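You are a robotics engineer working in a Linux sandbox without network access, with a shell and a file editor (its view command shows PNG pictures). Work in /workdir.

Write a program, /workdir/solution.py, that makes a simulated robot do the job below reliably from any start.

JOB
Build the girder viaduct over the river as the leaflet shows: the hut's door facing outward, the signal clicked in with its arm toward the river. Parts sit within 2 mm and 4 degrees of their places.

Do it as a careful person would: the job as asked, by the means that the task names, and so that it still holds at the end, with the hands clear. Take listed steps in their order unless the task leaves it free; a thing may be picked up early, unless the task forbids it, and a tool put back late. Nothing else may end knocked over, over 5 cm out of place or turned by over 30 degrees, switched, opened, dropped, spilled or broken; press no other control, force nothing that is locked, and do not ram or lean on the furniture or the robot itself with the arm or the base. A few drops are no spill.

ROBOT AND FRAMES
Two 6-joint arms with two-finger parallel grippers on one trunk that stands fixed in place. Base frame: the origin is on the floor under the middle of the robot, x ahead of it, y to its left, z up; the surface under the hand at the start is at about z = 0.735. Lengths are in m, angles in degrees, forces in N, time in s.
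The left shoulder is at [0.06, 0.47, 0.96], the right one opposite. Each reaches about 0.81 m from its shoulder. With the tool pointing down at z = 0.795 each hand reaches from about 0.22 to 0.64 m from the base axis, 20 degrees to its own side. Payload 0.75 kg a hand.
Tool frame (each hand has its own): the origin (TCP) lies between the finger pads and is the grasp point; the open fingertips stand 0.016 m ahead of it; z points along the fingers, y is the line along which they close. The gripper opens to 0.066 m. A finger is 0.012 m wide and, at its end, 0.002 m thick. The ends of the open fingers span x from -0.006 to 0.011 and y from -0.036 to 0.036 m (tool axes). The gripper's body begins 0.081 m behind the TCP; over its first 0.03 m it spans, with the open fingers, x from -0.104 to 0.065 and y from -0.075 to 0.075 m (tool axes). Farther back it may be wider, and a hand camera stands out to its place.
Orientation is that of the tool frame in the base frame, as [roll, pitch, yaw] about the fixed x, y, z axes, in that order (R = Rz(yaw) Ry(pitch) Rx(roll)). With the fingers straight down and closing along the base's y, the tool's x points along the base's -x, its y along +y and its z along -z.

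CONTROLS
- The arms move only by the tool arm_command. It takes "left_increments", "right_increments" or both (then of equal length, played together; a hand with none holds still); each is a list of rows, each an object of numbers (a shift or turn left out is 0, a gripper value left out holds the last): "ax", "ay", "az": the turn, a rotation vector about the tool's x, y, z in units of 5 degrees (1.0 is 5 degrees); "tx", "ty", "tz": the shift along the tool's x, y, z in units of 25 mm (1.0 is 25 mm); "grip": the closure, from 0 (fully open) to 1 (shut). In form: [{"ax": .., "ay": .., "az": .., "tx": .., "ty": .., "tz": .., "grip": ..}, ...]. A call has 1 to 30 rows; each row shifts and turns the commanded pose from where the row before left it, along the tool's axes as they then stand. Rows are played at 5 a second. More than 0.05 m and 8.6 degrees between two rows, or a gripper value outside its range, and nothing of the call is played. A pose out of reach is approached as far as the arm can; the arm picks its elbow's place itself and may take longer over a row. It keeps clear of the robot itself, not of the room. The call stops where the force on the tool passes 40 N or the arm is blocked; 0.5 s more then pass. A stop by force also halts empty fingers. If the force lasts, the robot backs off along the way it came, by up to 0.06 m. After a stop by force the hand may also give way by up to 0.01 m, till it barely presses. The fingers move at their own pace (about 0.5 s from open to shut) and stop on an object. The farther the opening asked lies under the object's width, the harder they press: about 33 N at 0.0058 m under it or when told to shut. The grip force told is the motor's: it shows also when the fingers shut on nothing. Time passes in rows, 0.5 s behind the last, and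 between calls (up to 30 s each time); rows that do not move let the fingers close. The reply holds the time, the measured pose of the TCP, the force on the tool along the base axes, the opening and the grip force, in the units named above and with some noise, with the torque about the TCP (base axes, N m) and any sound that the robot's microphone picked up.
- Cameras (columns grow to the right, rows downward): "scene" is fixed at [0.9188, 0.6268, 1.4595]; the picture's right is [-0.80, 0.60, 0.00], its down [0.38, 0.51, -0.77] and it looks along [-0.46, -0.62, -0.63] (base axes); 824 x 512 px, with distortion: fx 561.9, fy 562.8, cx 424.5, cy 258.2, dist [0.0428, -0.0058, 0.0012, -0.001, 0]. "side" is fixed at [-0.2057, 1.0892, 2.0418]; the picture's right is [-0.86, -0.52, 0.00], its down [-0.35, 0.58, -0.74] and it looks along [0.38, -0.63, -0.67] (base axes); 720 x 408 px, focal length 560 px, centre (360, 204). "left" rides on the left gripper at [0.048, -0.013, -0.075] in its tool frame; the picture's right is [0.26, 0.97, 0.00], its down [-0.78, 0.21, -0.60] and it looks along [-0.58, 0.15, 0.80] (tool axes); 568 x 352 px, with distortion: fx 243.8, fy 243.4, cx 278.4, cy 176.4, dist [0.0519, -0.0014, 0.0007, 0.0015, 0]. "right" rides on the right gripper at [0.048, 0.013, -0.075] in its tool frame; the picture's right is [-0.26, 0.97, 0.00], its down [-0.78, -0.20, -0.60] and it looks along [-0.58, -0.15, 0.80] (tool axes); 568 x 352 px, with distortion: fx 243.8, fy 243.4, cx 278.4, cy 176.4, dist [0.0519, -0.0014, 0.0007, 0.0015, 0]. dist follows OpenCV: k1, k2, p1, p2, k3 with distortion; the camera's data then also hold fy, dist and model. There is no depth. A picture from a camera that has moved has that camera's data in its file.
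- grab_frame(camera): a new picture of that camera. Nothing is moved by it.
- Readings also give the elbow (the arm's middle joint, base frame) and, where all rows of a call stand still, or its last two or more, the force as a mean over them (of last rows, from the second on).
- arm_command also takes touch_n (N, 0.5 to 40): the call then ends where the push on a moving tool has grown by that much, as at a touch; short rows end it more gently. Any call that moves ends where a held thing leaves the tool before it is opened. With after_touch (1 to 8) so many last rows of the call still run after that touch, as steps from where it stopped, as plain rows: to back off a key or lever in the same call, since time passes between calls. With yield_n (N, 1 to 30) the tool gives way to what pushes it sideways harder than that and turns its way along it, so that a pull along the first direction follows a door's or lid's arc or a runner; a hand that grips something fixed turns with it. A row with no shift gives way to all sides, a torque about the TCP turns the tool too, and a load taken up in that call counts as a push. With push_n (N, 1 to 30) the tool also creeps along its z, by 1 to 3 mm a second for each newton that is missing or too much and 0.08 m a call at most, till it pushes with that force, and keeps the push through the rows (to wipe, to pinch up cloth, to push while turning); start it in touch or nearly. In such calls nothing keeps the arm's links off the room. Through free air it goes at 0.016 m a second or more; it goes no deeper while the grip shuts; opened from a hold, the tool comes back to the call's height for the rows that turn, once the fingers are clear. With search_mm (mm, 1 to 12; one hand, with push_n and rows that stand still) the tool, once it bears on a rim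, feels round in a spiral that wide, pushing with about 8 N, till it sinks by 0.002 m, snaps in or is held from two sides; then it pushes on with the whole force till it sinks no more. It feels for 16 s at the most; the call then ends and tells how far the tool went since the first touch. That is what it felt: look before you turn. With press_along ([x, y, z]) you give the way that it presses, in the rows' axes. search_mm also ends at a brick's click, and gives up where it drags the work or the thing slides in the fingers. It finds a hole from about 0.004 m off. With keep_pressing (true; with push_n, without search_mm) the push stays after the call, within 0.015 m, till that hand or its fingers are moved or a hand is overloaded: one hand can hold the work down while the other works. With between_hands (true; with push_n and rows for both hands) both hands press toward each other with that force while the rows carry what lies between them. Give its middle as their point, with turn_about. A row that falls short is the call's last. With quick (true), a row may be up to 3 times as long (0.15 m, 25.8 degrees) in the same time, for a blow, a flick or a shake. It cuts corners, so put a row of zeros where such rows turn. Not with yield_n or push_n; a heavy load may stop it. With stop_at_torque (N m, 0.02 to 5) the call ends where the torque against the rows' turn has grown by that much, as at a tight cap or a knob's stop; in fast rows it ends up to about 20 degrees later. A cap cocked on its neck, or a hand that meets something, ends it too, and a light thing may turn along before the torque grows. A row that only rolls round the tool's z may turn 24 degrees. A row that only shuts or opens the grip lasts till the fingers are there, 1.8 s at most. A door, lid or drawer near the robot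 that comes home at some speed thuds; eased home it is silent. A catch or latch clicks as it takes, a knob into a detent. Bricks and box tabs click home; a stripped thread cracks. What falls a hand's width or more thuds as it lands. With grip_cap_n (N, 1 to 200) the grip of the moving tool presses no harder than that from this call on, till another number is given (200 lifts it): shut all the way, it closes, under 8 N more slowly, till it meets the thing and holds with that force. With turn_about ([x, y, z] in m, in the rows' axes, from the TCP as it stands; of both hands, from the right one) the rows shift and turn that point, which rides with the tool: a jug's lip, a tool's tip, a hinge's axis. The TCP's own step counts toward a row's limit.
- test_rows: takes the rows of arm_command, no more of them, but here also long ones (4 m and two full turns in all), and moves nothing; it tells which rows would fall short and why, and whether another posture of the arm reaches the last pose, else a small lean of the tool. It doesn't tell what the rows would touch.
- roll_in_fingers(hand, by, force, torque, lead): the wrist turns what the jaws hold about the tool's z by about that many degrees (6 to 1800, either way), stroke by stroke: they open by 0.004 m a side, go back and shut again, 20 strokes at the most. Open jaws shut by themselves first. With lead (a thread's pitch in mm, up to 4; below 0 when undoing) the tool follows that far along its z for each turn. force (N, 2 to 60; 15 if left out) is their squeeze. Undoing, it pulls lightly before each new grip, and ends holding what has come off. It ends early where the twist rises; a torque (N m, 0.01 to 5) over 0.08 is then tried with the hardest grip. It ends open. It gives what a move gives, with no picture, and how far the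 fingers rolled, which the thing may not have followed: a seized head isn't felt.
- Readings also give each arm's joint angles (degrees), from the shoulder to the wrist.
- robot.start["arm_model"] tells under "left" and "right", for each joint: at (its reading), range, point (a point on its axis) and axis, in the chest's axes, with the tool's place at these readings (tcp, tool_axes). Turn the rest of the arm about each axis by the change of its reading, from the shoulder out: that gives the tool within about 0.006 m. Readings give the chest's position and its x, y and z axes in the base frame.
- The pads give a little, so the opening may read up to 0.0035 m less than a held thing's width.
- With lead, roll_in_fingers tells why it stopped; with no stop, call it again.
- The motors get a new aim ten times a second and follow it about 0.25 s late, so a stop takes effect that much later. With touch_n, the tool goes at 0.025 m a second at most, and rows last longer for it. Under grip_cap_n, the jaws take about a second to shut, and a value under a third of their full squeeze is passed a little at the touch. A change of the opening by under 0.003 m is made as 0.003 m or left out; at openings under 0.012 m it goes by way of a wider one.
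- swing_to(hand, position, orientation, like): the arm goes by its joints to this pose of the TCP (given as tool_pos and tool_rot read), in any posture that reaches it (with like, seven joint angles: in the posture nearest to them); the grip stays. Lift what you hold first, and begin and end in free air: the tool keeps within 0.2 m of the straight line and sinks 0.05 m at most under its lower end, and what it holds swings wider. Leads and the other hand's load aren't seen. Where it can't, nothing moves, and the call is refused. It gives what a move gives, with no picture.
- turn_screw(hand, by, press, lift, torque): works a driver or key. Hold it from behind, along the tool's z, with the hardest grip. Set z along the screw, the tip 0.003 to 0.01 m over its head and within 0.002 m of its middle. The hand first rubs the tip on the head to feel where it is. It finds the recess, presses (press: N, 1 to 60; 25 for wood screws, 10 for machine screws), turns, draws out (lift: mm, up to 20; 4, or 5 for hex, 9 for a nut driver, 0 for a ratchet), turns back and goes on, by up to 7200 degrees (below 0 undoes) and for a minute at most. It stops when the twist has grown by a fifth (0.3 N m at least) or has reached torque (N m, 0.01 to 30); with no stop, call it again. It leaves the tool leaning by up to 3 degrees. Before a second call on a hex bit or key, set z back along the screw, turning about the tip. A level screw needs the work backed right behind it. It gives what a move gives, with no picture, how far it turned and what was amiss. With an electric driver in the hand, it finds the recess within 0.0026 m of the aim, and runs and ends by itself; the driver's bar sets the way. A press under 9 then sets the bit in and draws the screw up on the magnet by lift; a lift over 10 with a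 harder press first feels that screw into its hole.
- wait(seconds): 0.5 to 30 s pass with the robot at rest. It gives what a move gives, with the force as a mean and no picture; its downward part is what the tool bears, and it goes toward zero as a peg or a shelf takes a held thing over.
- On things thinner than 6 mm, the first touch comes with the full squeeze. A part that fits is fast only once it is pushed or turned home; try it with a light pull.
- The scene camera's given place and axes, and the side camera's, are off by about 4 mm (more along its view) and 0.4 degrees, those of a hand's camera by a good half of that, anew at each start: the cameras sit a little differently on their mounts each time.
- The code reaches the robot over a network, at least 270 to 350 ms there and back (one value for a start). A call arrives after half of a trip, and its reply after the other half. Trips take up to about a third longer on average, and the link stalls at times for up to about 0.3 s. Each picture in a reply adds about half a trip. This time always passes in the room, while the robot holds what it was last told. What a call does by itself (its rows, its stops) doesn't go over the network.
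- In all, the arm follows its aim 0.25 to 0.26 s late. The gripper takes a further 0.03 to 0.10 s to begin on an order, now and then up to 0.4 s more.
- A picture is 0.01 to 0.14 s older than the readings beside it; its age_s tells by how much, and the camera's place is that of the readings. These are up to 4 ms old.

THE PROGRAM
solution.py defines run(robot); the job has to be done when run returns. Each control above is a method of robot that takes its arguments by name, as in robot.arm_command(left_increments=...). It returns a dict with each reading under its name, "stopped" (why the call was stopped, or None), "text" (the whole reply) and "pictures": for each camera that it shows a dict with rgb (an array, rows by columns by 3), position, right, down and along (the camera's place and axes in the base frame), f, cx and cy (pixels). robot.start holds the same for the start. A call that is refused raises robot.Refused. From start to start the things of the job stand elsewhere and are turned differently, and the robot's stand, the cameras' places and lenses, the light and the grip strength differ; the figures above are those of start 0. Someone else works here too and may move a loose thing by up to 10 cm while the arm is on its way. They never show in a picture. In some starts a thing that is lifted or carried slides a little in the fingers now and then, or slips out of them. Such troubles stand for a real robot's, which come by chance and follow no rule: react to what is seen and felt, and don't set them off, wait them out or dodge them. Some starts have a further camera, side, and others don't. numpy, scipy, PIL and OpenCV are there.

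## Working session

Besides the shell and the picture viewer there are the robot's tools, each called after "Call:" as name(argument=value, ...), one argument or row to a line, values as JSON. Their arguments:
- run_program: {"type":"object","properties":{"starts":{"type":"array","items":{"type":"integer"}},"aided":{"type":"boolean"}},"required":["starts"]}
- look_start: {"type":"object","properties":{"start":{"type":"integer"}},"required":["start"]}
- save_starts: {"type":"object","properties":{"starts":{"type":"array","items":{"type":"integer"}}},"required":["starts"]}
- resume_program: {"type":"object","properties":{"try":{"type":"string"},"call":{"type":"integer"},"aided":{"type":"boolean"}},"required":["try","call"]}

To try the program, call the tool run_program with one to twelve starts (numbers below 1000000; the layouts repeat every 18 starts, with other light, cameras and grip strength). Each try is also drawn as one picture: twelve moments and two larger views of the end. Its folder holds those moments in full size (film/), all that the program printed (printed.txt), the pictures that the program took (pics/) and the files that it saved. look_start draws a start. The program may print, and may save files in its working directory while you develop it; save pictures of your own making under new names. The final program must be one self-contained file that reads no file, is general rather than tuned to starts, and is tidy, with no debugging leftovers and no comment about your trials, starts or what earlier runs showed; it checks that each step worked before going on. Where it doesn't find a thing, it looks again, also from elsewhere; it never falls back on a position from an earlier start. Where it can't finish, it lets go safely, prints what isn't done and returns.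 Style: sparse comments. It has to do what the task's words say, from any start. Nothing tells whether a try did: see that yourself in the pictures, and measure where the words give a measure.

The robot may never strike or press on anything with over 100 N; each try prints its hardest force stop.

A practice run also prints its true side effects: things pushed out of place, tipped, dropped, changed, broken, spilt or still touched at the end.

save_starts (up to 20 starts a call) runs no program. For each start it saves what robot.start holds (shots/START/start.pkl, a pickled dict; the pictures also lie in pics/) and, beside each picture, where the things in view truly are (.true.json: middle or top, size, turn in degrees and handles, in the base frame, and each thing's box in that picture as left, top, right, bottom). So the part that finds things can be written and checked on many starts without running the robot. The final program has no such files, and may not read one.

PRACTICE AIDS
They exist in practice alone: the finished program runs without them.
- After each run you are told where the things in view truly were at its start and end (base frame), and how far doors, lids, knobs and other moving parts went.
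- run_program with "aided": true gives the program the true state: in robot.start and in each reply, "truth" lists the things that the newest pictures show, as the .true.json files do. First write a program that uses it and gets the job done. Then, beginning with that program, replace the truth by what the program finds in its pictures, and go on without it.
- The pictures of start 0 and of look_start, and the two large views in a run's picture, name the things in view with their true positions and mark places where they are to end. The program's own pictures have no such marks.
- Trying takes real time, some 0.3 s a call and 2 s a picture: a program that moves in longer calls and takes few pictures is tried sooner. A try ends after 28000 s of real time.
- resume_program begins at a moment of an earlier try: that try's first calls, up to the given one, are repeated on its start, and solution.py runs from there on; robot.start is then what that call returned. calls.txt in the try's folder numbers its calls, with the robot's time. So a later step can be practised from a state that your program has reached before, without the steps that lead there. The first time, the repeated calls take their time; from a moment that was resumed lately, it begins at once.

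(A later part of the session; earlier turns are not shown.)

```bash
cd /workdir && cat src/a_math.py src/b_tones.py src/c_solids.py src/d_parts.py
```

```text
"""Builds the girder viaduct. Lengths are in mm and angles in radians, unless a name says otherwise."""
import itertools

import cv2
import numpy as np
from scipy.optimize import linprog, nnls
from scipy.spatial import ConvexHull
from scipy.spatial.transform import Rotation

DEG = np.pi / 180
UP = np.array([0.0, 0.0, 1.0])
HANDS = ("left", "right")


# ---------------------------------------------------------------- rigid motions

def unit(v):
    return v / (np.linalg.norm(v, axis=-1, keepdims=True) + 1e-12)


def rot(axis, angle):
    """Rotation matrices about the x (0), y (1) or z (2) axis."""
    angle = np.asarray(angle, float)
    R = np.zeros(angle.shape + (3, 3))
    i, j = (axis + 1) % 3, (axis + 2) % 3
    R[..., axis, axis] = 1
    R[..., i, i] = R[..., j, j] = np.cos(angle)
    R[..., j, i] = np.sin(angle)
    R[..., i, j] = -R[..., j, i]
    return R


def expm(w):
    return Rotation.from_rotvec(w).as_matrix()


def logm(R):
    return Rotation.from_matrix(R).as_rotvec()


def frame(R=None, p=(0, 0, 0)):
    R = np.eye(3) if R is None else np.asarray(R)
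    p = np.asarray(p, float)
    T = np.zeros(np.broadcast_shapes(R.shape[:-2], p.shape[:-1]) + (4, 4))
    T[..., :3, :3], T[..., :3, 3], T[..., 3, 3] = R, p, 1
    return T


def inv(T):
    R = np.swapaxes(T[..., :3, :3], -1, -2)
    return frame(R, -(R @ T[..., :3, 3:])[..., 0])


def apply(T, points):
    return points @ np.swapaxes(T[..., :3, :3], -1, -2) + T[..., None, :3, 3]


def shifted(T, d):
    T = T.copy()
    T[..., :3, 3] += d
    return T


def nudged(T, d):
    """T shifted by d[:3] and turned about its own origin by d[3:], both in the outer frame."""
    return frame(expm(d[3:]) @ T[:3, :3], T[:3, 3] + d[:3])


def offset(A, B):
    """The d for which nudged(A, d) is B."""
    return np.r_[B[:3, 3] - A[:3, 3], logm(B[:3, :3] @ A[:3, :3].T)]


def carry(r):
    """Turns a nudge at one point into the same motion at a point r further on."""
    A = np.eye(6)
    A[:3, 3:] = np.cross(np.eye(3), r).T
    return A


def twice(R):
    return np.kron(np.eye(2), R)


def spread(mm, deg):
    return np.diag(np.r_[np.broadcast_to(mm, 3), np.broadcast_to(deg, 3) * DEG] ** 2)


def squared(R):
    u, _, v = np.linalg.svd(R)
    return u @ v


# ---------------------------------------------------------------- materials

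COLOURS = {  # as they look from above, beside a mat of this grey
    "mat": (128, 133, 140), "wood": (140, 110, 77), "card": (200, 198, 188), "grass": (118, 138, 77),
    "bush": (93, 121, 74), "water": (75, 114, 125), "plaster": (204, 201, 193), "mud": (66, 59, 56),
    "stone": (150, 143, 118), "cap": (180, 175, 158), "red": (175, 84, 66), "blue": (108, 124, 137),
    "ballast": (104, 102, 98), "sleeper": (64, 54, 50), "rail": (150, 145, 135), "iron": (62, 66, 70),
    "black": (42, 41, 40), "brick": (150, 86, 68), "slate": (70, 74, 75), "door": (72, 104, 78),
    "white": (220, 218, 214), "finger": (62, 62, 62), "table": (196, 176, 132),
}
MATERIALS = list(COLOURS)
SIDE_SHADE = -0.7


def tone_of(rgb):
    """Log brightness, redness and blueness: differences of these hardly depend on the light."""
    r, g, b = np.moveaxis(np.log(np.maximum(rgb, 0) + np.float32(10)), -1, 0)
    return np.stack([0.3 * r + 0.5 * g + 0.2 * b, r - g, b - g], -1)


TONES = tone_of(np.array(list(COLOURS.values()), float))


# ---------------------------------------------------------------- solid models

CORNERS = np.array(list(itertools.product((0, 1), repeat=3)))
FACES = np.array([(0, 1, 3, 2), (4, 6, 7, 5), (0, 4, 5, 1), (2, 3, 7, 6), (0, 2, 6, 4), (1, 5, 7, 3)])
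EDGES = np.array([(a, a | bit) for bit in (4, 2, 1) for a in range(8) if not a & bit])


def box(x, y, z):
    """Corners of a box; a plain number stands for a width centred on 0."""
    spans = [sorted(s) if np.ndim(s) else (-s / 2, s / 2) for s in (x, y, z)]
    return np.array([[spans[k][c[k]] for k in range(3)] for c in CORNERS], float)


def loft(x0, y0, z0, x1, y1, z1):
    """A solid between two level rectangles."""
    v = box(x0, y0, (z0, z0))
    v[1::2] = box(x1, y1, (z1, z1))[1::2]
    return v


def about(centre, width):
    return centre - width / 2, centre + width / 2


def planes_of(solids):
    quads = solids[:, FACES]
    n = unit(np.cross(quads[:, :, 2] - quads[:, :, 0], quads[:, :, 3] - quads[:, :, 1]))
    middle = quads.mean(2)
    n *= np.sign(((middle - solids.mean(1)[:, None]) * n).sum(-1))[..., None]
    return n, (n * middle).sum(-1)


class Model:
    """A union of six-faced convex solids, each given as (corners, material[, has edges worth tracking])."""

    def __init__(self, pieces, step=1.5):
        self.solids = np.array([p[0] for p in pieces])
        self.material = np.array([MATERIALS.index(p[1]) for p in pieces])
        self.normals, self.offsets = planes_of(self.solids)
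        self.low, self.high = self.solids.min((0, 1)), self.solids.max((0, 1))
        self.middle = (self.low + self.high) / 2
        self.radius = np.linalg.norm(self.high - self.middle)
        self.step = step
        self.sample_edges([len(p) < 3 or p[2] for p in pieces])
        self.sample_faces()

    def inside(self, points):
        """The material at each point, or -1."""
        out = np.full(len(points), -1)
        for n, d, m in zip(self.normals, self.offsets, self.material):
            out[(points @ n.T < d).all(1)] = m
        return out

    def sample_edges(self, tracked):
        rows = []
        for s in np.nonzero(tracked)[0]:
            for a, b in EDGES:
                length = np.linalg.norm(self.solids[s, a] - self.solids[s, b])
                count = int(length / self.step) if length > 2.4 else 0
                rows += [(s, a, b, (k + 0.5) / count, k, min(k + 0.5, count - k - 0.5) * length / count)
                         for k in range(count)]
        rows = np.array(rows, float).reshape(-1, 6)
        s, a, b = rows[:, :3].astype(int).T
        A, B = self.solids[s, a], self.solids[s, b]
        points, along = A + (B - A) * rows[:, 3:4], unit(B - A)
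        u = unit(np.cross(along, np.eye(3)[np.abs(along).argmin(1)]))
        turn = (np.arange(24) + 0.5) * np.pi / 12
        ring = u[:, None] * np.cos(turn)[:, None] + np.cross(along, u)[:, None] * np.sin(turn)[:, None]
        around = np.array([self.inside((points[:, None] + r * ring).reshape(-1, 3)) for r in (0.1, 0.8, 2.5)]).reshape(3, -1, 24)
        filled = (around >= 0).sum(2)
        mixed = np.where(around < 0, 99, around).min(2) != around.max(2)
        shows = mixed | (np.abs(filled - 12) > 1)
        keep = (filled[0] > 0) & (filled[0] < 24) & shows[0] & (mixed[1] | shows[2])  # a thin ledge hardly shows
        key = np.round(points / (0.6 * self.step)) @ (1, 1e3, 1e6) + np.abs(along).argmax(1) / 4
        keep = np.nonzero(keep)[0]
        keep = np.sort(keep[np.unique(key[keep], return_index=True)[1]])
        self.source = rows[keep]
        self.points, self.along = points[keep], along[keep]
        self.rank, self.to_end = rows[keep, 4].astype(int), rows[keep, 5]
        self.line = np.unique(rows[keep, :3] @ (64, 8, 1), return_inverse=True)[1]

    def sample_faces(self):
        rng = np.random.default_rng(0)
        quads = self.solids[:, FACES].reshape(-1, 4, 3)
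        area = np.linalg.norm(np.cross(quads[:, 2] - quads[:, 0], quads[:, 3] - quads[:, 1]), axis=1)
        face = rng.choice(len(quads), 2500, p=area / area.sum())
        q, (a, b) = quads[face], rng.random((2, 2500, 1))
        points = (q[:, 0] * (1 - a) + q[:, 1] * a) * (1 - b) + (q[:, 3] * (1 - a) + q[:, 2] * a) * b
        normal = self.normals.reshape(-1, 3)[face]
        outer = np.nonzero(self.inside(points + 0.1 * normal) < 0)[0][:900]
        self.skin, self.skin_normal = points[outer], normal[outer]
        self.skin_material = self.material[face[outer] // 6]


class Stage:
    """Posed models as one camera sees them, perhaps added to another stage; casts rays through pixels."""

    def __init__(self, view, posed, backdrop=None):
        self.view = view
        world = inv(view.pose)
        rows = []
        for model, T in posed:
            T = world @ T
            normals = model.normals @ T[:3, :3].T
            rows.append((apply(T, model.solids), normals, model.offsets + normals @ T[:3, 3], model.material))
        solids, normals, offsets, material = map(np.concatenate, zip(*rows))
        z = solids[..., 2:]
        near = z.min((1, 2)) < 1
        xy = solids[..., :2] / np.maximum(z, 1e-3)
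        low, high = xy.min(1), xy.max(1)
        low[near], high[near] = -9, 9
        keep = (z.max((1, 2)) > 1) & (low < 1.5).all(1) & (high > -1.5).all(1)
        self.tables = [np.float32(table[keep]) for table in (low, high, normals, offsets, material)]
        if backdrop:
            self.tables = [np.concatenate(pair) for pair in zip(self.tables, backdrop.tables)]
        self.low, self.high, self.normals, self.offsets, material = self.tables
        self.material = np.r_[material, -1].astype(int)

    def cast(self, pixels):
        """For each pixel the depth, the solid and the face that it shows (solid -1: none)."""
        rays = self.view.rays(pixels).astype(np.float32)
        x, y = rays[:, :1], rays[:, 1:2]
        some = np.nonzero(((self.high >= rays[:, :2].min(0, initial=9)) & (self.low <= rays[:, :2].max(0, initial=-9))).all(1))[0]
        low, high = self.low[some].T, self.high[some].T
        i, s = np.nonzero((x >= low[0]) & (x <= high[0]) & (y >= low[1]) & (y <= high[1]))
        s = some[s]
        slope = np.einsum("nfk,nk->nf", self.normals[s], rays[i]) + np.float32(1e-9)
        t = self.offsets[s] / slope
        entry = np.where(slope < 0, t, -1e9)
        face = entry.argmax(1)
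        entry = entry[np.arange(len(s)), face]
        hit = np.nonzero((entry < np.where(slope > 0, t, 1e9).min(1)) & (entry > 1))[0]
        hit = hit[np.argsort(-entry[hit])]
        depth, solid, side = np.full(len(rays), 1e5), np.full(len(rays), -1), np.zeros(len(rays), int)
        depth[i[hit]], solid[i[hit]], side[i[hit]] = entry[hit], s[hit], face[hit]
        return depth, solid, side

    def tones(self, solid, side):
        """The expected tone of these faces, lit from above; zero where nothing is modelled."""
        tone = TONES[self.material[solid]].copy()
        if len(self.normals):
            tone[:, 0] += SIDE_SHADE * (1 - np.maximum(self.normals[solid, side] @ self.view.pose[2, :3], 0))
        return tone * (solid >= 0)[:, None]


# ---------------------------------------------------------------- the kit

MAT, TABLE = 744.0, 735.0
SIDES = (-1, 1)
GAUGE = 14  # girders, slots and pin holes lie this far from the middle line
POCKETS = {  # middle, rim height and size, in the river scene's frame
    "hut": ((-158, -47, 36), (30.5, 20.5)), "near abutment": ((-158, 0, 36), (38.5, 52.5)),
    "tall pier": ((-62, 0, 10), (22.5, 46.5)), "low pier": ((62, 0, 26), (22.5, 46.5)),
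    "signal": ((158, -47, 36), (14.5, 14.5)), "far abutment": ((158, 0, 36), (38.5, 52.5)),
}
POCKET_DEPTH = 6
PITCH = 8.0  # of the sleepers
HOLDER = (-240, -65, 0)  # the signal's, on the board


def river_scene():
    profile = [(-186, 36), (-128, 36), (-92, 10), (14, 10), (42, 26), (90, 26), (128, 36), (186, 36)]
    pieces = [(box(372, 124, (0, 4)), "black")]
    for (x0, z0), (x1, z1) in zip(profile, profile[1:]):
        skin, y = "water" if z0 == z1 == 10 else "grass", -62
        for (u, v, _), (length, width) in POCKETS.values():
            if x0 < u < x1:
                xs, ys = about(u, length), about(v, width)
                pieces += [(box((x0, x1), (y, ys[0]), (4, z0)), skin), (box((x0, xs[0]), ys, (4, z0)), skin),
                           (box((xs[1], x1), ys, (4, z0)), skin),
                           (box(xs, ys, (3, z0 - POCKET_DEPTH + 0.1)), "mud" if skin == "water" else "plaster")]
                y = ys[1]
        rest = box((x0, x1), (y, 62), (4, z0))
        rest[5::2, 2] = z1
        pieces.append((rest, skin))
    for x, y, z, r in ((-166, 52, 36, 6.5), (-112, 50, 24, 6), (-120, -47, 30, 5), (30, -50, 19, 5.5),
                       (108, 52, 31, 7), (150, 50, 36, 6.5)):
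        pieces.append((loft(about(x, 2.2 * r), about(y, 2.2 * r), z - 3, about(x, 1.3 * r), about(y, 1.3 * r), z + 1.5 * r),
                       "bush", False))
    return pieces


def rim(x, y, length, width, height):
    return [piece for s in SIDES for piece in (
        (box(about(x, length + 7), about(y + s * (width / 2 + 1.75), 3.5), (0, height)), "wood"),
        (box(about(x + s * (length / 2 + 1.75), 3.5), about(y, width), (0, height)), "wood"))]


def baseboard():
    """The mat with its holders and cleats, in the river scene's frame."""
    pieces = [(box(760, (-205, 315), (TABLE - MAT, -1)), "wood"), (box(752, (-201, 311), (-1, 0)), "mat")]
    for x, length in ((-140, 87), (0, 122), (140, 87)):
        pieces += rim(x, -160, length + 2.4, 10.4, 4) + rim(x, -112, length + 2.4, 10.4, 4)
    for s in SIDES:
        pieces += [(box(224, about(s * 66.5, 8), (0, 5)), "wood"), (box(about(s * 190.5, 8), 68, (0, 5)), "wood")]
    return pieces + rim(*HOLDER[:2], 16.4, 16.4, 6)


def leaflet():
    return [(loft(420, (116, 119), 0, 420, (281, 284), 246), "card"),
            (loft(330, (119, 290), 0, 330, (281, 290), 240), "card")]


def pier(height):
    seat = height - 6
    pieces = [(box(21.8, 45.8, (0, 9)), "stone"), (loft(20.6, 44.6, 9, 18.4, 42.4, seat - 5), "stone"),
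              (box(28, 52, (seat - 5, seat)), "cap"), (box(28, 19, (seat, height)), "cap")]
    for s in SIDES:
        pieces += [(box(28, (s * 18.5, s * 26), (seat, height)), "cap"),
                   (box(1.2, about(s * GAUGE, 9), (seat, height - 1)), "cap")]
    return pieces


def abutment():
    """Its step faces along x."""
    pieces = [(box(38, 52, (0, 40)), "stone"), (box((-19, 7), 52, (40, 66)), "stone"), (box((7, 19), 19, (40, 46)), "stone")]
    for s in SIDES:
        pieces += [(box((7, 19), (s * 18.5, s * 26), (40, 46)), "stone"), (box((-19, 7), (s * 21, s * 26), (66, 72)), "cap"),
                   (box(about(4 * s - 6, 3), 30, (66, 67.3)), "sleeper"),
                   (box((-19, 7), about(s * 8.75, 1), (67.3, 69.5)), "rail", False)]
    return pieces


def girder(length, paint):
    return [(solid, paint) for solid in (
        loft(length - 2.2, 5.8, 0, length, 8, 1.2), box(length, 8, (1.2, 2.2)), box(length, 7.6, (2.2, 18.8)),
        box(length, 8, (18.8, 20)), box(2.8, 2.8, (20, 26)))]


def deck(length, sleepers):
    pieces = [(box(length, 40, (0, 6)), "ballast")]
    for s in SIDES:
        pieces += [(box(length, (s * 20, s * 22), (0, 12)), "iron"), (box(4.8, about(s * GAUGE, 4.8), (-0.05, 6.05)), "black"),
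                   (box(length, about(s * 8.75, 1), (7.2, 9.5)), "rail", False)]
    return pieces + [(box(about(PITCH * (k - (sleepers - 1) / 2), 3), 30, (6, 7.2)), "sleeper") for k in range(sleepers)]


def hut():
    """Its door faces along -y."""
    return [(box(30, 20, (0, 30)), "brick"), (loft(32, 22, 30, 32, 0.05, 38), "slate"),
            (box(about(10, 4), about(3, 4), (33, 43)), "brick"), (box((-11, -2), (-10.3, -10), (6, 27.5)), "door"),
            (box((2.7, 12.3), (-10.3, -10), (15, 26.4)), "white"), (box((3.9, 11.1), (-10.4, -10), (16.2, 25.2)), "slate", False)]


def signal():
    """Its arm points along -x."""
    return [(box(14, 14, (0, 26)), "black"), (loft(5, 5, 26, 3.6, 3.6, 108), "white"),
            (loft(3.2, 3.2, 108, 0.2, 0.2, 118), "black"), (box((-22.3, 7), (-3.5, -2), (96, 102)), "red"),
            (box((-18.2, -15), (-3.6, -1.9), (95.9, 102.1)), "white")]


def finger(side):
    """One finger of a shut gripper, in the tool's frame."""
    def section(z):
        t = (16 - z) / 58
        return -1.6 - 21.6 * t, 8.4 + 11.6 * t, (side * 6.24 * t, side * (3.5 + 17 * t))

    tip, fork, waist, root = (section(z) for z in (16, -6, -42, -54))
    solids = [loft(fork[:2], fork[2], -6, tip[:2], tip[2], 16),
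              loft((waist[0], -13.7), waist[2], -42, (fork[0], 3.1), fork[2], -6),
              loft((10, waist[1]), waist[2], -42, (3.1, fork[1]), fork[2], -6),
              loft((root[0], -19), root[2], -54, (waist[0], -13.7), waist[2], -42),
              loft((15, 29), (side * 6, side * 25), -50, (10, 21.5), (side * 5.5, side * 21.5), -41),
              box((19, 29), (side * 6.5, side * 25.5), (-58, -50)), box((-28, 22), (side * 7, side * 26), (-81, -54))]
    return [(solid, "finger", k < 3) for k, solid in enumerate(solids)]


def palm(side):
    """The gripper behind its fingers, in the tool's frame: rail, motor, camera and camera bracket."""
    return [(solid, "finger", False) for solid in (
        box((-28, 22), 152, (-105, -81)), box((-26, 26), 50, (-222, -105)),
        box((43, 66), about(-13 * side, 24), (-97, -69)), loft((-98, -26), 46, -150, (-105, -66), 46, -94))]


def link(length, thickness):
    return Model([(box((-25, length + 25), thickness, thickness), "finger", False)])


MODELS = {kind: Model(pieces) for kind, pieces in {
    "river scene": river_scene(), "tall pier": pier(72), "low pier": pier(56), "abutment": abutment(),
    "long girder": girder(122, "red"), "short girder": girder(87, "blue"), "long deck": deck(123, 14),
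    "short deck": deck(87, 10), "hut": hut(), "signal": signal()}.items()}
MODELS.update(board=Model(baseboard(), 3), leaflet=Model(leaflet(), 5))
KIT = {"tall pier": 1, "low pier": 1, "abutment": 2, "long girder": 2, "short girder": 4, "long deck": 1,
       "short deck": 2, "hut": 1, "signal": 1}
TWINS = {kind: frame(rot(2, [0] if kind in ("abutment", "hut", "signal") else [0, np.pi])) for kind in KIT}
HOLDS = {  # the axis along which the fingers close, the width there, and the points to pinch
    "abutment": [(1, 52, [(-6, 0, 56), (-6, 0, 44), (-8, 0, 30), (8, 0, 33), (0, 0, 16)]),
                 (0, 26, [(-6, y, 56) for y in (-13, 0, 13)]), (0, 38, [(0, y, z) for y in (-15, 15) for z in (16, 30)])],
    "hut": [(0, 30, [(0, 0, 21), (0, 0, 10)]), (1, 20, [(x, 0, z) for x in (-7, 0, 7) for z in (10, 21)])],
    "signal": [(axis, width, [(0, 0, z) for z in zs]) for axis in (0, 1) for width, zs in ((14, [17]), (4.5, [40, 60, 82]))],
}
for name, top in (("tall pier", 72), ("low pier", 56)):
    HOLDS[name] = [(0, 28, [(0, 0, top - 7)]), (1, 52, [(0, 0, top - 6.5)]), (1, 43.8, [(0, 0, 18)]),
                   (0, 19.5, [(0, y, z) for y in (-11, 11) for z in (18, top - 26)])]
for name, xs in (("long", (-50, -36, -24, -12, 0, 12, 24, 36, 50)), ("short", (-33, -22, -11, 0, 11, 22, 33))):
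    HOLDS[name + " girder"] = [(1, 8, [(x, 0, 11) for x in xs]), (2, 20, [(x, 0, 10) for x in xs if abs(x) > 20])]
    HOLDS[name + " deck"] = [(1, 44, [(x, 0, 5.5) for x in xs])]
LEAFLET = [(kind, frame(rot(2, turn * DEG), place)) for kind, place, turn in [
    ("tall pier", (-62, 0, 4), 0), ("low pier", (62, 0, 20), 0), ("abutment", (-158, 0, 30), 0), ("abutment", (158, 0, 30), 180),
    *[("long girder", (0, v, 70), 0) for v in (GAUGE, -GAUGE)],
    *[("short girder", (u, v, 70), 0) for u in (-106.8, 106.8) for v in (GAUGE, -GAUGE)],
    ("long deck", (0, 0, 90), 0), ("short deck", (-106.8, 0, 90), 0), ("short deck", (106.8, 0, 90), 0),
    ("hut", (-158, -47, 30), 0), ("signal", (158, -47, 30), 0)]]
BEARERS = {4: (0, 1), 5: (0, 1), 6: (0, 2), 7: (0, 2), 8: (1, 3), 9: (1, 3), 10: (4, 5), 11: (6, 7), 12: (8, 9)}  # by step
FINGERS = {s: Model(finger(s)) for s in SIDES}
PALMS = {"left": Model(palm(1)), "right": Model(palm(-1))}
UPPER_ARM, FOREARM = link(306, 70), link(300, 56)
COLUMN = Model([(box(150, 150, (-130, 40)), "finger", False)])


def filling(model):
    points = np.random.default_rng(0).uniform(model.low, model.high, (6000, 3))
    return points[model.inside(points) >= 0]


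def resting_poses(kind):
    """The ways in which a part can lie, upright first, each with its centre over the origin and its angle of tipping."""
    centre = FILLING[kind].mean(0)
    corners = MODELS[kind].solids[MODELS[kind].material != MATERIALS.index("black") if "deck" in kind else ...].reshape(-1, 3)
    rests, downs = [], []
    for down in sorted(ConvexHull(corners).equations[:, :3], key=lambda n: n[2]):
        R = Rotation.align_vectors([-UP], [down])[0].as_matrix()
        points = (corners - centre) @ R.T
        height = -points[:, 2].min()
        sole = ConvexHull(points[points[:, 2] < 0.05 - height, :2], qhull_options="QJ")
        tipping = np.arctan2(-sole.equations[:, 2].max(), height)
        if tipping > 3 * DEG and all(down @ known < 0.99 for known in downs):
            downs += list(TWINS[kind][:, :3, :3] @ down)
            rests.append((frame(R, height * UP - R @ centre), tipping))
    return rests


FILLING = {kind: filling(MODELS[kind]) for kind in KIT}
RESTS = {kind: resting_poses(kind) for kind in KIT}
```

```bash
cd /workdir && cat src/e_view.py src/f_arm.py
```

```text
# ---------------------------------------------------------------- pictures and edges

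BINS = 8
CHANNELS = np.array([[0.3, 0.5, 0.2], [0.9, -0.9, 0.0], [-0.3, -0.3, 0.6]], np.float32)


def given_pose(picture):
    return frame(squared(np.c_[picture["right"], picture["down"], picture["along"]]),
                 np.array(picture["position"]) * 1000)


class View:
    """An undistorted picture with the pose of its camera."""

    def __init__(self, picture, pose=None):
        rgb = np.asarray(picture["rgb"])
        self.pose = given_pose(picture) if pose is None else pose
        self.f = picture["f"]
        self.centre = np.array([picture["cx"], picture["cy"]]) - 0.5
        self.size = np.array(rgb.shape[1::-1])
        given = np.array([[self.f, 0, self.centre[0]], [0, picture.get("fy", self.f), self.centre[1]], [0, 0, 1]])
        ideal = given.copy()
        ideal[1, 1] = self.f
        u, v = cv2.initUndistortRectifyMap(given, np.array(picture.get("dist", np.zeros(5)), float), None, ideal,
                                           tuple(map(int, self.size)), cv2.CV_32FC1)
        self.rgb = cv2.remap(rgb.astype(np.float32), u, v, cv2.INTER_CUBIC, borderMode=cv2.BORDER_REPLICATE)
        self.valid = (u > 3) & (u < self.size[0] - 4) & (v > 4) & (v < self.size[1] - 4)
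        self.grain = np.median(np.linalg.norm((self.rgb[::4, 2::2] - self.rgb[::4, :-2:2]) @ CHANNELS.T, axis=2))
        self.distances, self.maps = None, {}

    def rays(self, pixels):
        return np.c_[(pixels - self.centre) / self.f, np.ones(len(pixels))]

    def project(self, points):
        local = (points - self.pose[:3, 3]) @ self.pose[:3, :3]
        depth = local[..., 2]
        return local[..., :2] / np.maximum(depth, 1e-3)[..., None] * self.f + self.centre, depth

    def index(self, pixels):
        """Rows and columns of these pixels, kept within the picture."""
        return (np.clip(pixels[..., 1] + 0.5, 0, self.size[1] - 1).astype(int),
                np.clip(pixels[..., 0] + 0.5, 0, self.size[0] - 1).astype(int))

    def shows(self, pixels):
        return self.valid[self.index(pixels)]

    def colours(self, pixels):
        flat = pixels.reshape(len(pixels), -1, 2).astype(np.float32)
        return cv2.remap(self.rgb, flat, None, cv2.INTER_LINEAR,
                         borderMode=cv2.BORDER_REPLICATE).reshape(pixels.shape[:-1] + (3,))

    def edge_map(self, width):
        """For each direction, how near each pixel is to an edge, less what clutter gives by chance."""
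        if self.distances is None:
            smooth = cv2.GaussianBlur(self.rgb, (0, 0), 0.7) @ CHANNELS.T
            gain = 110 / (cv2.GaussianBlur(smooth[..., 0], (0, 0), 2) + 25)[..., None]
            gx, gy = (cv2.Sobel(smooth, cv2.CV_32F, *d) * gain for d in ((1, 0), (0, 1)))
            angle = 0.5 * np.arctan2(2 * (gx * gy).sum(2), (gx * gx - gy * gy).sum(2))
            size = np.sqrt((gx * gx + gy * gy).sum(2))
            edge = cv2.Canny((size * np.cos(angle)).astype(np.int16), (size * np.sin(angle)).astype(np.int16),
                             20, 42, L2gradient=True) > 0
            edge &= self.valid
            turn = angle / np.pi * BINS
            self.distances = np.array([8 * cv2.distanceTransform(
                (~(edge & (np.abs((turn - k + BINS / 2) % BINS - BINS / 2) < 0.95))).astype(np.uint8), cv2.DIST_L2, 3)
                for k in range(BINS)]).clip(0, 255).astype(np.uint8)
        if width not in self.maps:
            near = np.float32(100 * np.exp(-0.5 * (np.arange(256) / 8 / width) ** 2))[self.distances]
            span = int(6 * width + 9)
            self.maps[width] = np.array([np.rint(m - 0.7 * cv2.blur(m, (span, span))) for m in near], np.int8) * self.valid
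        return self.maps[width]


class Edges:
    """The points on a posed model's edges that a view should show."""

    def __init__(self, stage, model, T, gap=3.5):
        view = self.view = stage.view
        X = apply(T, model.points)
        pixel, depth = view.project(X)
        tangent = view.project(X + 0.05 * model.along @ T[:3, :3].T)[0] - pixel
        scale = np.linalg.norm(tangent, axis=1) / 0.05 + 1e-6
        stride = np.ceil(gap / (scale * model.step)).astype(int)
        k = np.nonzero((depth > 20) & view.shows(pixel) & (model.rank % stride == stride // 2)
                       & (model.to_end * scale > 1.2))[0]
        normal = unit(tangent[k] @ [[0, 1], [-1, 0]])
        taps = pixel[k] + np.array([0, -0.9, 0.9, -2.4, 2.4])[:, None, None] * normal
        hit, solid, side = stage.cast(taps.reshape(-1, 2))
        hit, tones = hit.reshape(5, -1), stage.tones(solid, side).reshape(5, -1, 3)
        known = solid.reshape(5, -1) >= 0
        clear = (hit[0] > depth[k] - 0.4) & (hit[1:].min(0) > depth[k] * 0.955 - 2)
        clean = (np.abs(tones[1] - tones[3]).max(1) < 0.03) & (np.abs(tones[2] - tones[4]).max(1) < 0.03)
        face = np.where(solid >= 0, solid * 6 + side, -1).reshape(5, -1)
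        crease = (face[1] != face[2])
        ok = clear & crease
        k = self.index = k[ok]
        self.points, self.pixel, self.normal, self.depth = X[k], pixel[k], normal[ok], depth[k]
        self.line = model.line[k]
        self.step = (tones[2] - tones[1])[ok]
        self.known = (known[1] & known[2])[ok]
        self.clean = clean[ok]
        self.contrast = np.where(self.known, np.clip(np.linalg.norm(self.step * (1, 2, 2), axis=1) / 0.3, 0.3, 1), 0.7)
        self.bin = np.round(np.arctan2(self.normal[:, 1], self.normal[:, 0]) / np.pi * BINS).astype(int) % BINS
        slope = np.c_[self.normal, -(self.normal * (self.pixel - view.centre)).sum(1) / view.f]
        pull = slope * (view.f / self.depth)[:, None] @ view.pose[:3, :3].T
        self.jacobian = np.c_[pull, np.cross(self.points - T[:3, 3], pull)]

    def __len__(self):
        return len(self.index)

    def measure(self, reach):
        """Finds up to three likely edges across each point: their offsets in pixels, and their credit."""
        self.found, self.credit = np.zeros((2, len(self), 3))
        if not len(self):
            return self
        s = np.arange(-reach - 2, reach + 2.1, 0.5)
        across = self.pixel[:, None] + s[:, None] * self.normal[:, None]
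        tangent = self.normal[:, None] @ [[0, 1], [-1, 0]]
        profile = sum(self.view.colours(across + a * tangent) for a in (-1.2, 0, 1.2)) / 3
        slope = (profile[:, 3:-1] + 0.7 * profile[:, 4:] - profile[:, 1:-3] - 0.7 * profile[:, :-4]) @ CHANNELS.T
        size = np.linalg.norm(slope, axis=2)
        before, at, after = size[:, 1:-3], size[:, 2:-2], size[:, 3:-1]
        where = s[4:-4] + 0.25 * (before - after) / np.minimum(before + after - 2 * at, -1e-6)
        tone = tone_of(profile)
        step = tone[:, 7:-1] - tone[:, 1:-7]
        strength = (at / np.hypot(0.05 * (profile[:, 4:-4].mean(2) + 25), 2.2 * self.view.grain)) ** 3
        wanted = 0.8 * self.step[:, None]
        slack = np.array([0.25, 0.06, 0.07]) + 0.45 * np.abs(wanted) + 0.1 * np.abs(step[..., :1])
        agree = np.where(self.known[:, None], np.exp(-0.3 * (((step - wanted) / slack) ** 2).sum(2)), 0.6)
        credit = (at >= before) * (at > after) * strength / (1 + strength) * (0.08 + 0.92 * agree)
        credit *= self.view.shows(across[:, 4:-4])
        best = np.argsort(-credit, 1)[:, :3]
        self.credit = np.take_along_axis(credit, best, 1)
        self.found = np.take_along_axis(where, best, 1) * (self.credit > 0)
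        return self

    def match(self, shift, width):
        """Weight and mean offset of the found edges, given how far each point is thought to have moved."""
        odds = self.credit * np.exp(-0.5 * ((self.found - shift[:, None]) / width) ** 2)
        total = odds.sum(1)
        return total / (total + 0.15), (odds * self.found).sum(1) / (total + 1e-12)

    def precision(self, weight, width):
        """Weights for a least-squares fit; the points of one edge share their errors."""
        count = np.bincount(self.line, weight, 1)[self.line]
        shared = 0.12 ** 2 + (0.08 * self.view.f / self.depth) ** 2 + np.where(self.clean, 0, 0.3 ** 2)
        return weight / (0.3 * width ** 2 + 0.05 + 0.5 * count * shared)

    def information(self, shift, width):
        weight, target = self.match(shift, width)
        return self.precision(weight, width), target

    def support(self, shift=None, width=0.8):
        """The share of the expected edges that is there."""
        weight = self.match(np.zeros(len(self)) if shift is None else shift, width)[0]
        return weight @ self.contrast / (self.contrast.sum() + 2)


def sweep(groups, origin, cov, rng, count=700):
    """Random search for the nudge about origin that best lays edge points on the pictures' edges."""
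    root = np.linalg.cholesky(cov + 1e-12 * np.eye(6))
    sets, wander = [], []
    for e in groups:
        if len(e):
            k = rng.permutation(len(e))[:max(8, int(330 * len(e) / sum(map(len, groups))))]
            arm = e.points[k] - origin
            moved = e.points[k] + 0.01 * (root.T[:, None, :3] + np.cross(root.T[:, None, 3:], arm))
            slope = ((e.view.project(moved)[0] - e.pixel[k]) / 0.01).reshape(6, -1).astype(np.float32)
            sets.append((e, k, slope))
            wander.append(slope)
    wander = np.concatenate(wander, 1)
    metric = 2 * wander @ wander.T / wander.shape[1]
    mass = sum(e.contrast[k].sum() for e, k, _ in sets)
    tries = rng.standard_normal((3 * count, 6)) * 1.2
    tries[0] = 0
    widths = [w for w in (6, 6, 3, 3) if np.trace(metric) > 1.5 * w * w] + [1.5, 1.5, 1.5]
    for n, width in enumerate(widths):
        score = -0.002 * (tries ** 2).sum(1)
        for e, k, slope in sets:
            rows, cols = e.view.index(e.pixel[k].astype(np.float32) + (tries.astype(np.float32) @ slope).reshape(len(tries), -1, 2))
            score += e.view.edge_map(width)[e.bin[k], rows, cols] @ e.contrast[k] / (100 * mass)
        order = np.argsort(-score)[:250]
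        peaks = [order[0]]
        for i in order:
            d = tries[peaks] - tries[i]
            if len(peaks) < 14 and np.einsum("ni,ij,nj->n", d, metric, d).min() > (0.9 * width) ** 2:
                peaks.append(i)
        if n == len(widths) - 1:
            return tries[peaks] @ root.T, score[peaks]
        jitter = np.linalg.cholesky(np.linalg.inv(1.5 * np.eye(6) + metric / (0.55 * width) ** 2))
        parents = np.array(peaks)[(rng.random(count) ** 2 * len(peaks)).astype(int)]
        tries = np.r_[tries[peaks], tries[parents] + rng.standard_normal((count, 6)) @ jitter.T * rng.uniform(0.3, 1.2, (count, 1))]


# ---------------------------------------------------------------- arms

ELBOW, FORE, REACH = np.array([60.0, 0.0, 300.0]), 300.0, 199.7  # shoulder to elbow, to wrist, to the TCP
UPPER = np.linalg.norm(ELBOW)
KINK = np.arctan2(ELBOW[0], ELBOW[2])
LOWEST = np.array([-100, -60, 23, -150, 15, -171]) * DEG  # clear of the stops and of the singular postures
HIGHEST = np.array([100, 68.5, 152, 150, 122, 171]) * DEG
OPEN = 66.0
PINCH = np.array([3.4, 0, 15.0])  # where the fingers bear on a part, in the tool's frame
STICTION = np.array([0.15, 0.7, 0.3, 0.3, 0.3, 0.3]) * DEG  # how far a joint trails its command
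SAG = np.array([0, -0.35, 0, 0, 0, 0]) * DEG
STIFFNESS = np.array([60, 260, 160, 25, 85, 25]) * 1000  # N mm to the radian


def chain(q):
    """Frames of the upper arm, the forearm, the wrist and the tool, seen from the shoulder."""
    upper = rot(2, q[..., 0]) @ rot(1, q[..., 1])
    fore = upper @ rot(1, q[..., 2] - np.pi / 2)
    wrist = fore @ rot(0, q[..., 3])
    tool = wrist @ rot(1, q[..., 4]) @ rot(0, q[..., 5]) @ rot(1, np.pi / 2)
    elbow = upper @ ELBOW
    centre = elbow + FORE * fore[..., 0]
    return (frame(upper @ rot(1, KINK - np.pi / 2)), frame(fore, elbow), frame(wrist, centre),
            frame(tool, centre + REACH * tool[..., 2]))


def forward(q):
    return chain(q)[3]


def inverse(T):
    """Joint angles for tool poses seen from the shoulder; beyond its reach the elbow comes out straight."""
    w = T[..., :3, 3] - REACH * T[..., :3, 2]
    d = np.clip(np.linalg.norm(w, axis=-1), 20, UPPER + FORE - 1e-6)
    waist = np.arctan2(w[..., 1], w[..., 0])
    lean = np.arctan2(np.hypot(w[..., 0], w[..., 1]), w[..., 2])
    shoulder = lean - np.arccos((UPPER ** 2 + d * d - FORE ** 2) / (2 * UPPER * d)) - KINK
    elbow = np.pi + KINK - np.arccos((UPPER ** 2 + FORE ** 2 - d * d) / (2 * UPPER * FORE))
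    M = np.swapaxes(rot(2, waist) @ rot(1, shoulder + elbow - np.pi / 2), -1, -2) @ T[..., :3, :3] @ rot(1, -np.pi / 2)
    return np.stack([waist, shoulder, elbow, np.arctan2(M[..., 1, 0], -M[..., 2, 0]),
                     np.arccos(np.clip(M[..., 0, 0], -1, 1)), np.arctan2(M[..., 0, 1], M[..., 0, 2])], -1)


def leeway(q):
    """How far the joints are from the ends of their useful ranges."""
    return np.minimum(q - LOWEST, HIGHEST - q).min(-1)


def bent(q, least=LOWEST[2]):
    """These postures, drawn in toward the shoulder where the elbow is straighter than this."""
    return q + np.maximum(least - q[..., 2:3], 0) * (0, -0.5, 1, 0, -0.5, 0)


def limited(q):
    return np.clip(bent(q), LOWEST, HIGHEST)


class Rigid:
    """An estimated pose: in the base frame, or in the tool frame of the arm that carries it."""

    def __init__(self, local=None, arm=None):
        self.local, self.arm, self.slot = local, arm, None

    @property
    def pose(self):
        return self.arm.pose() @ self.local if self.arm else self.local


class Arm:
    """What an arm's motors read, what they were told, and how the true arm differs from that."""

    def __init__(self, hand, start):
        self.hand = hand
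        self.shoulder = 1000 * (np.array(start["chest position"]) + start["arm_model"][hand]["point"][1])
        self.base = Rigid(frame(None, self.shoulder))
        self.bias, self.slack = np.zeros((2, 6))
        self.slot = self.held = self.gripped = None
        self.free = True  # not pressed off its aim by a touch
        self.dip = 0  # how far it is about to go down, which the other arm has to allow for
        self.read(start)
        self.aim = self.arrival = self.joints  # arrival: as the last move ended, before the joints crept on
        self.drag = np.zeros(6)  # the friction that each joint has taken up, from -1 to 1
        self.camera = Rigid(inv(self.pose()) @ given_pose(start["pictures"][hand]), self)

    def read(self, reply):
        R = Rotation.from_euler("xyz", reply[self.hand + "_tool_rot"], degrees=True).as_matrix()
        self.joints = inverse(frame(R, 1000 * np.array(reply[self.hand + "_tool_pos"]) - self.shoulder))
        self.width = 1000 * reply[self.hand + "_width"]

    def frames(self, q=None):
        return [self.base.local @ T for T in chain((self.joints if q is None else q) + self.bias + self.slack)]

    def pose(self, q=None):
        return self.frames(q)[3]

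    def solve(self, T):
        return inverse(inv(self.base.local) @ T) - self.bias - self.slack

    def jacobian(self):
        upper, fore, wrist, tool = self.frames()
        axes = np.array([self.base.local[:3, 2], upper[:3, 1], fore[:3, 1], fore[:3, 0], wrist[:3, 1], tool[:3, 2]])
        pivots = np.array([T[:3, 3] for T in (upper, upper, fore, wrist, wrist, wrist)])
        return np.r_[np.cross(axes, tool[:3, 3] - pivots).T, axes.T]

    def solids(self, own_view=False):
        upper, fore, _, tool = self.frames()
        posed = [(FINGERS[s], tool @ frame(None, (0, s * self.width / 2, 0))) for s in SIDES]
        return posed if own_view else posed + [(PALMS[self.hand], tool), (FOREARM, fore), (UPPER_ARM, upper)]
```

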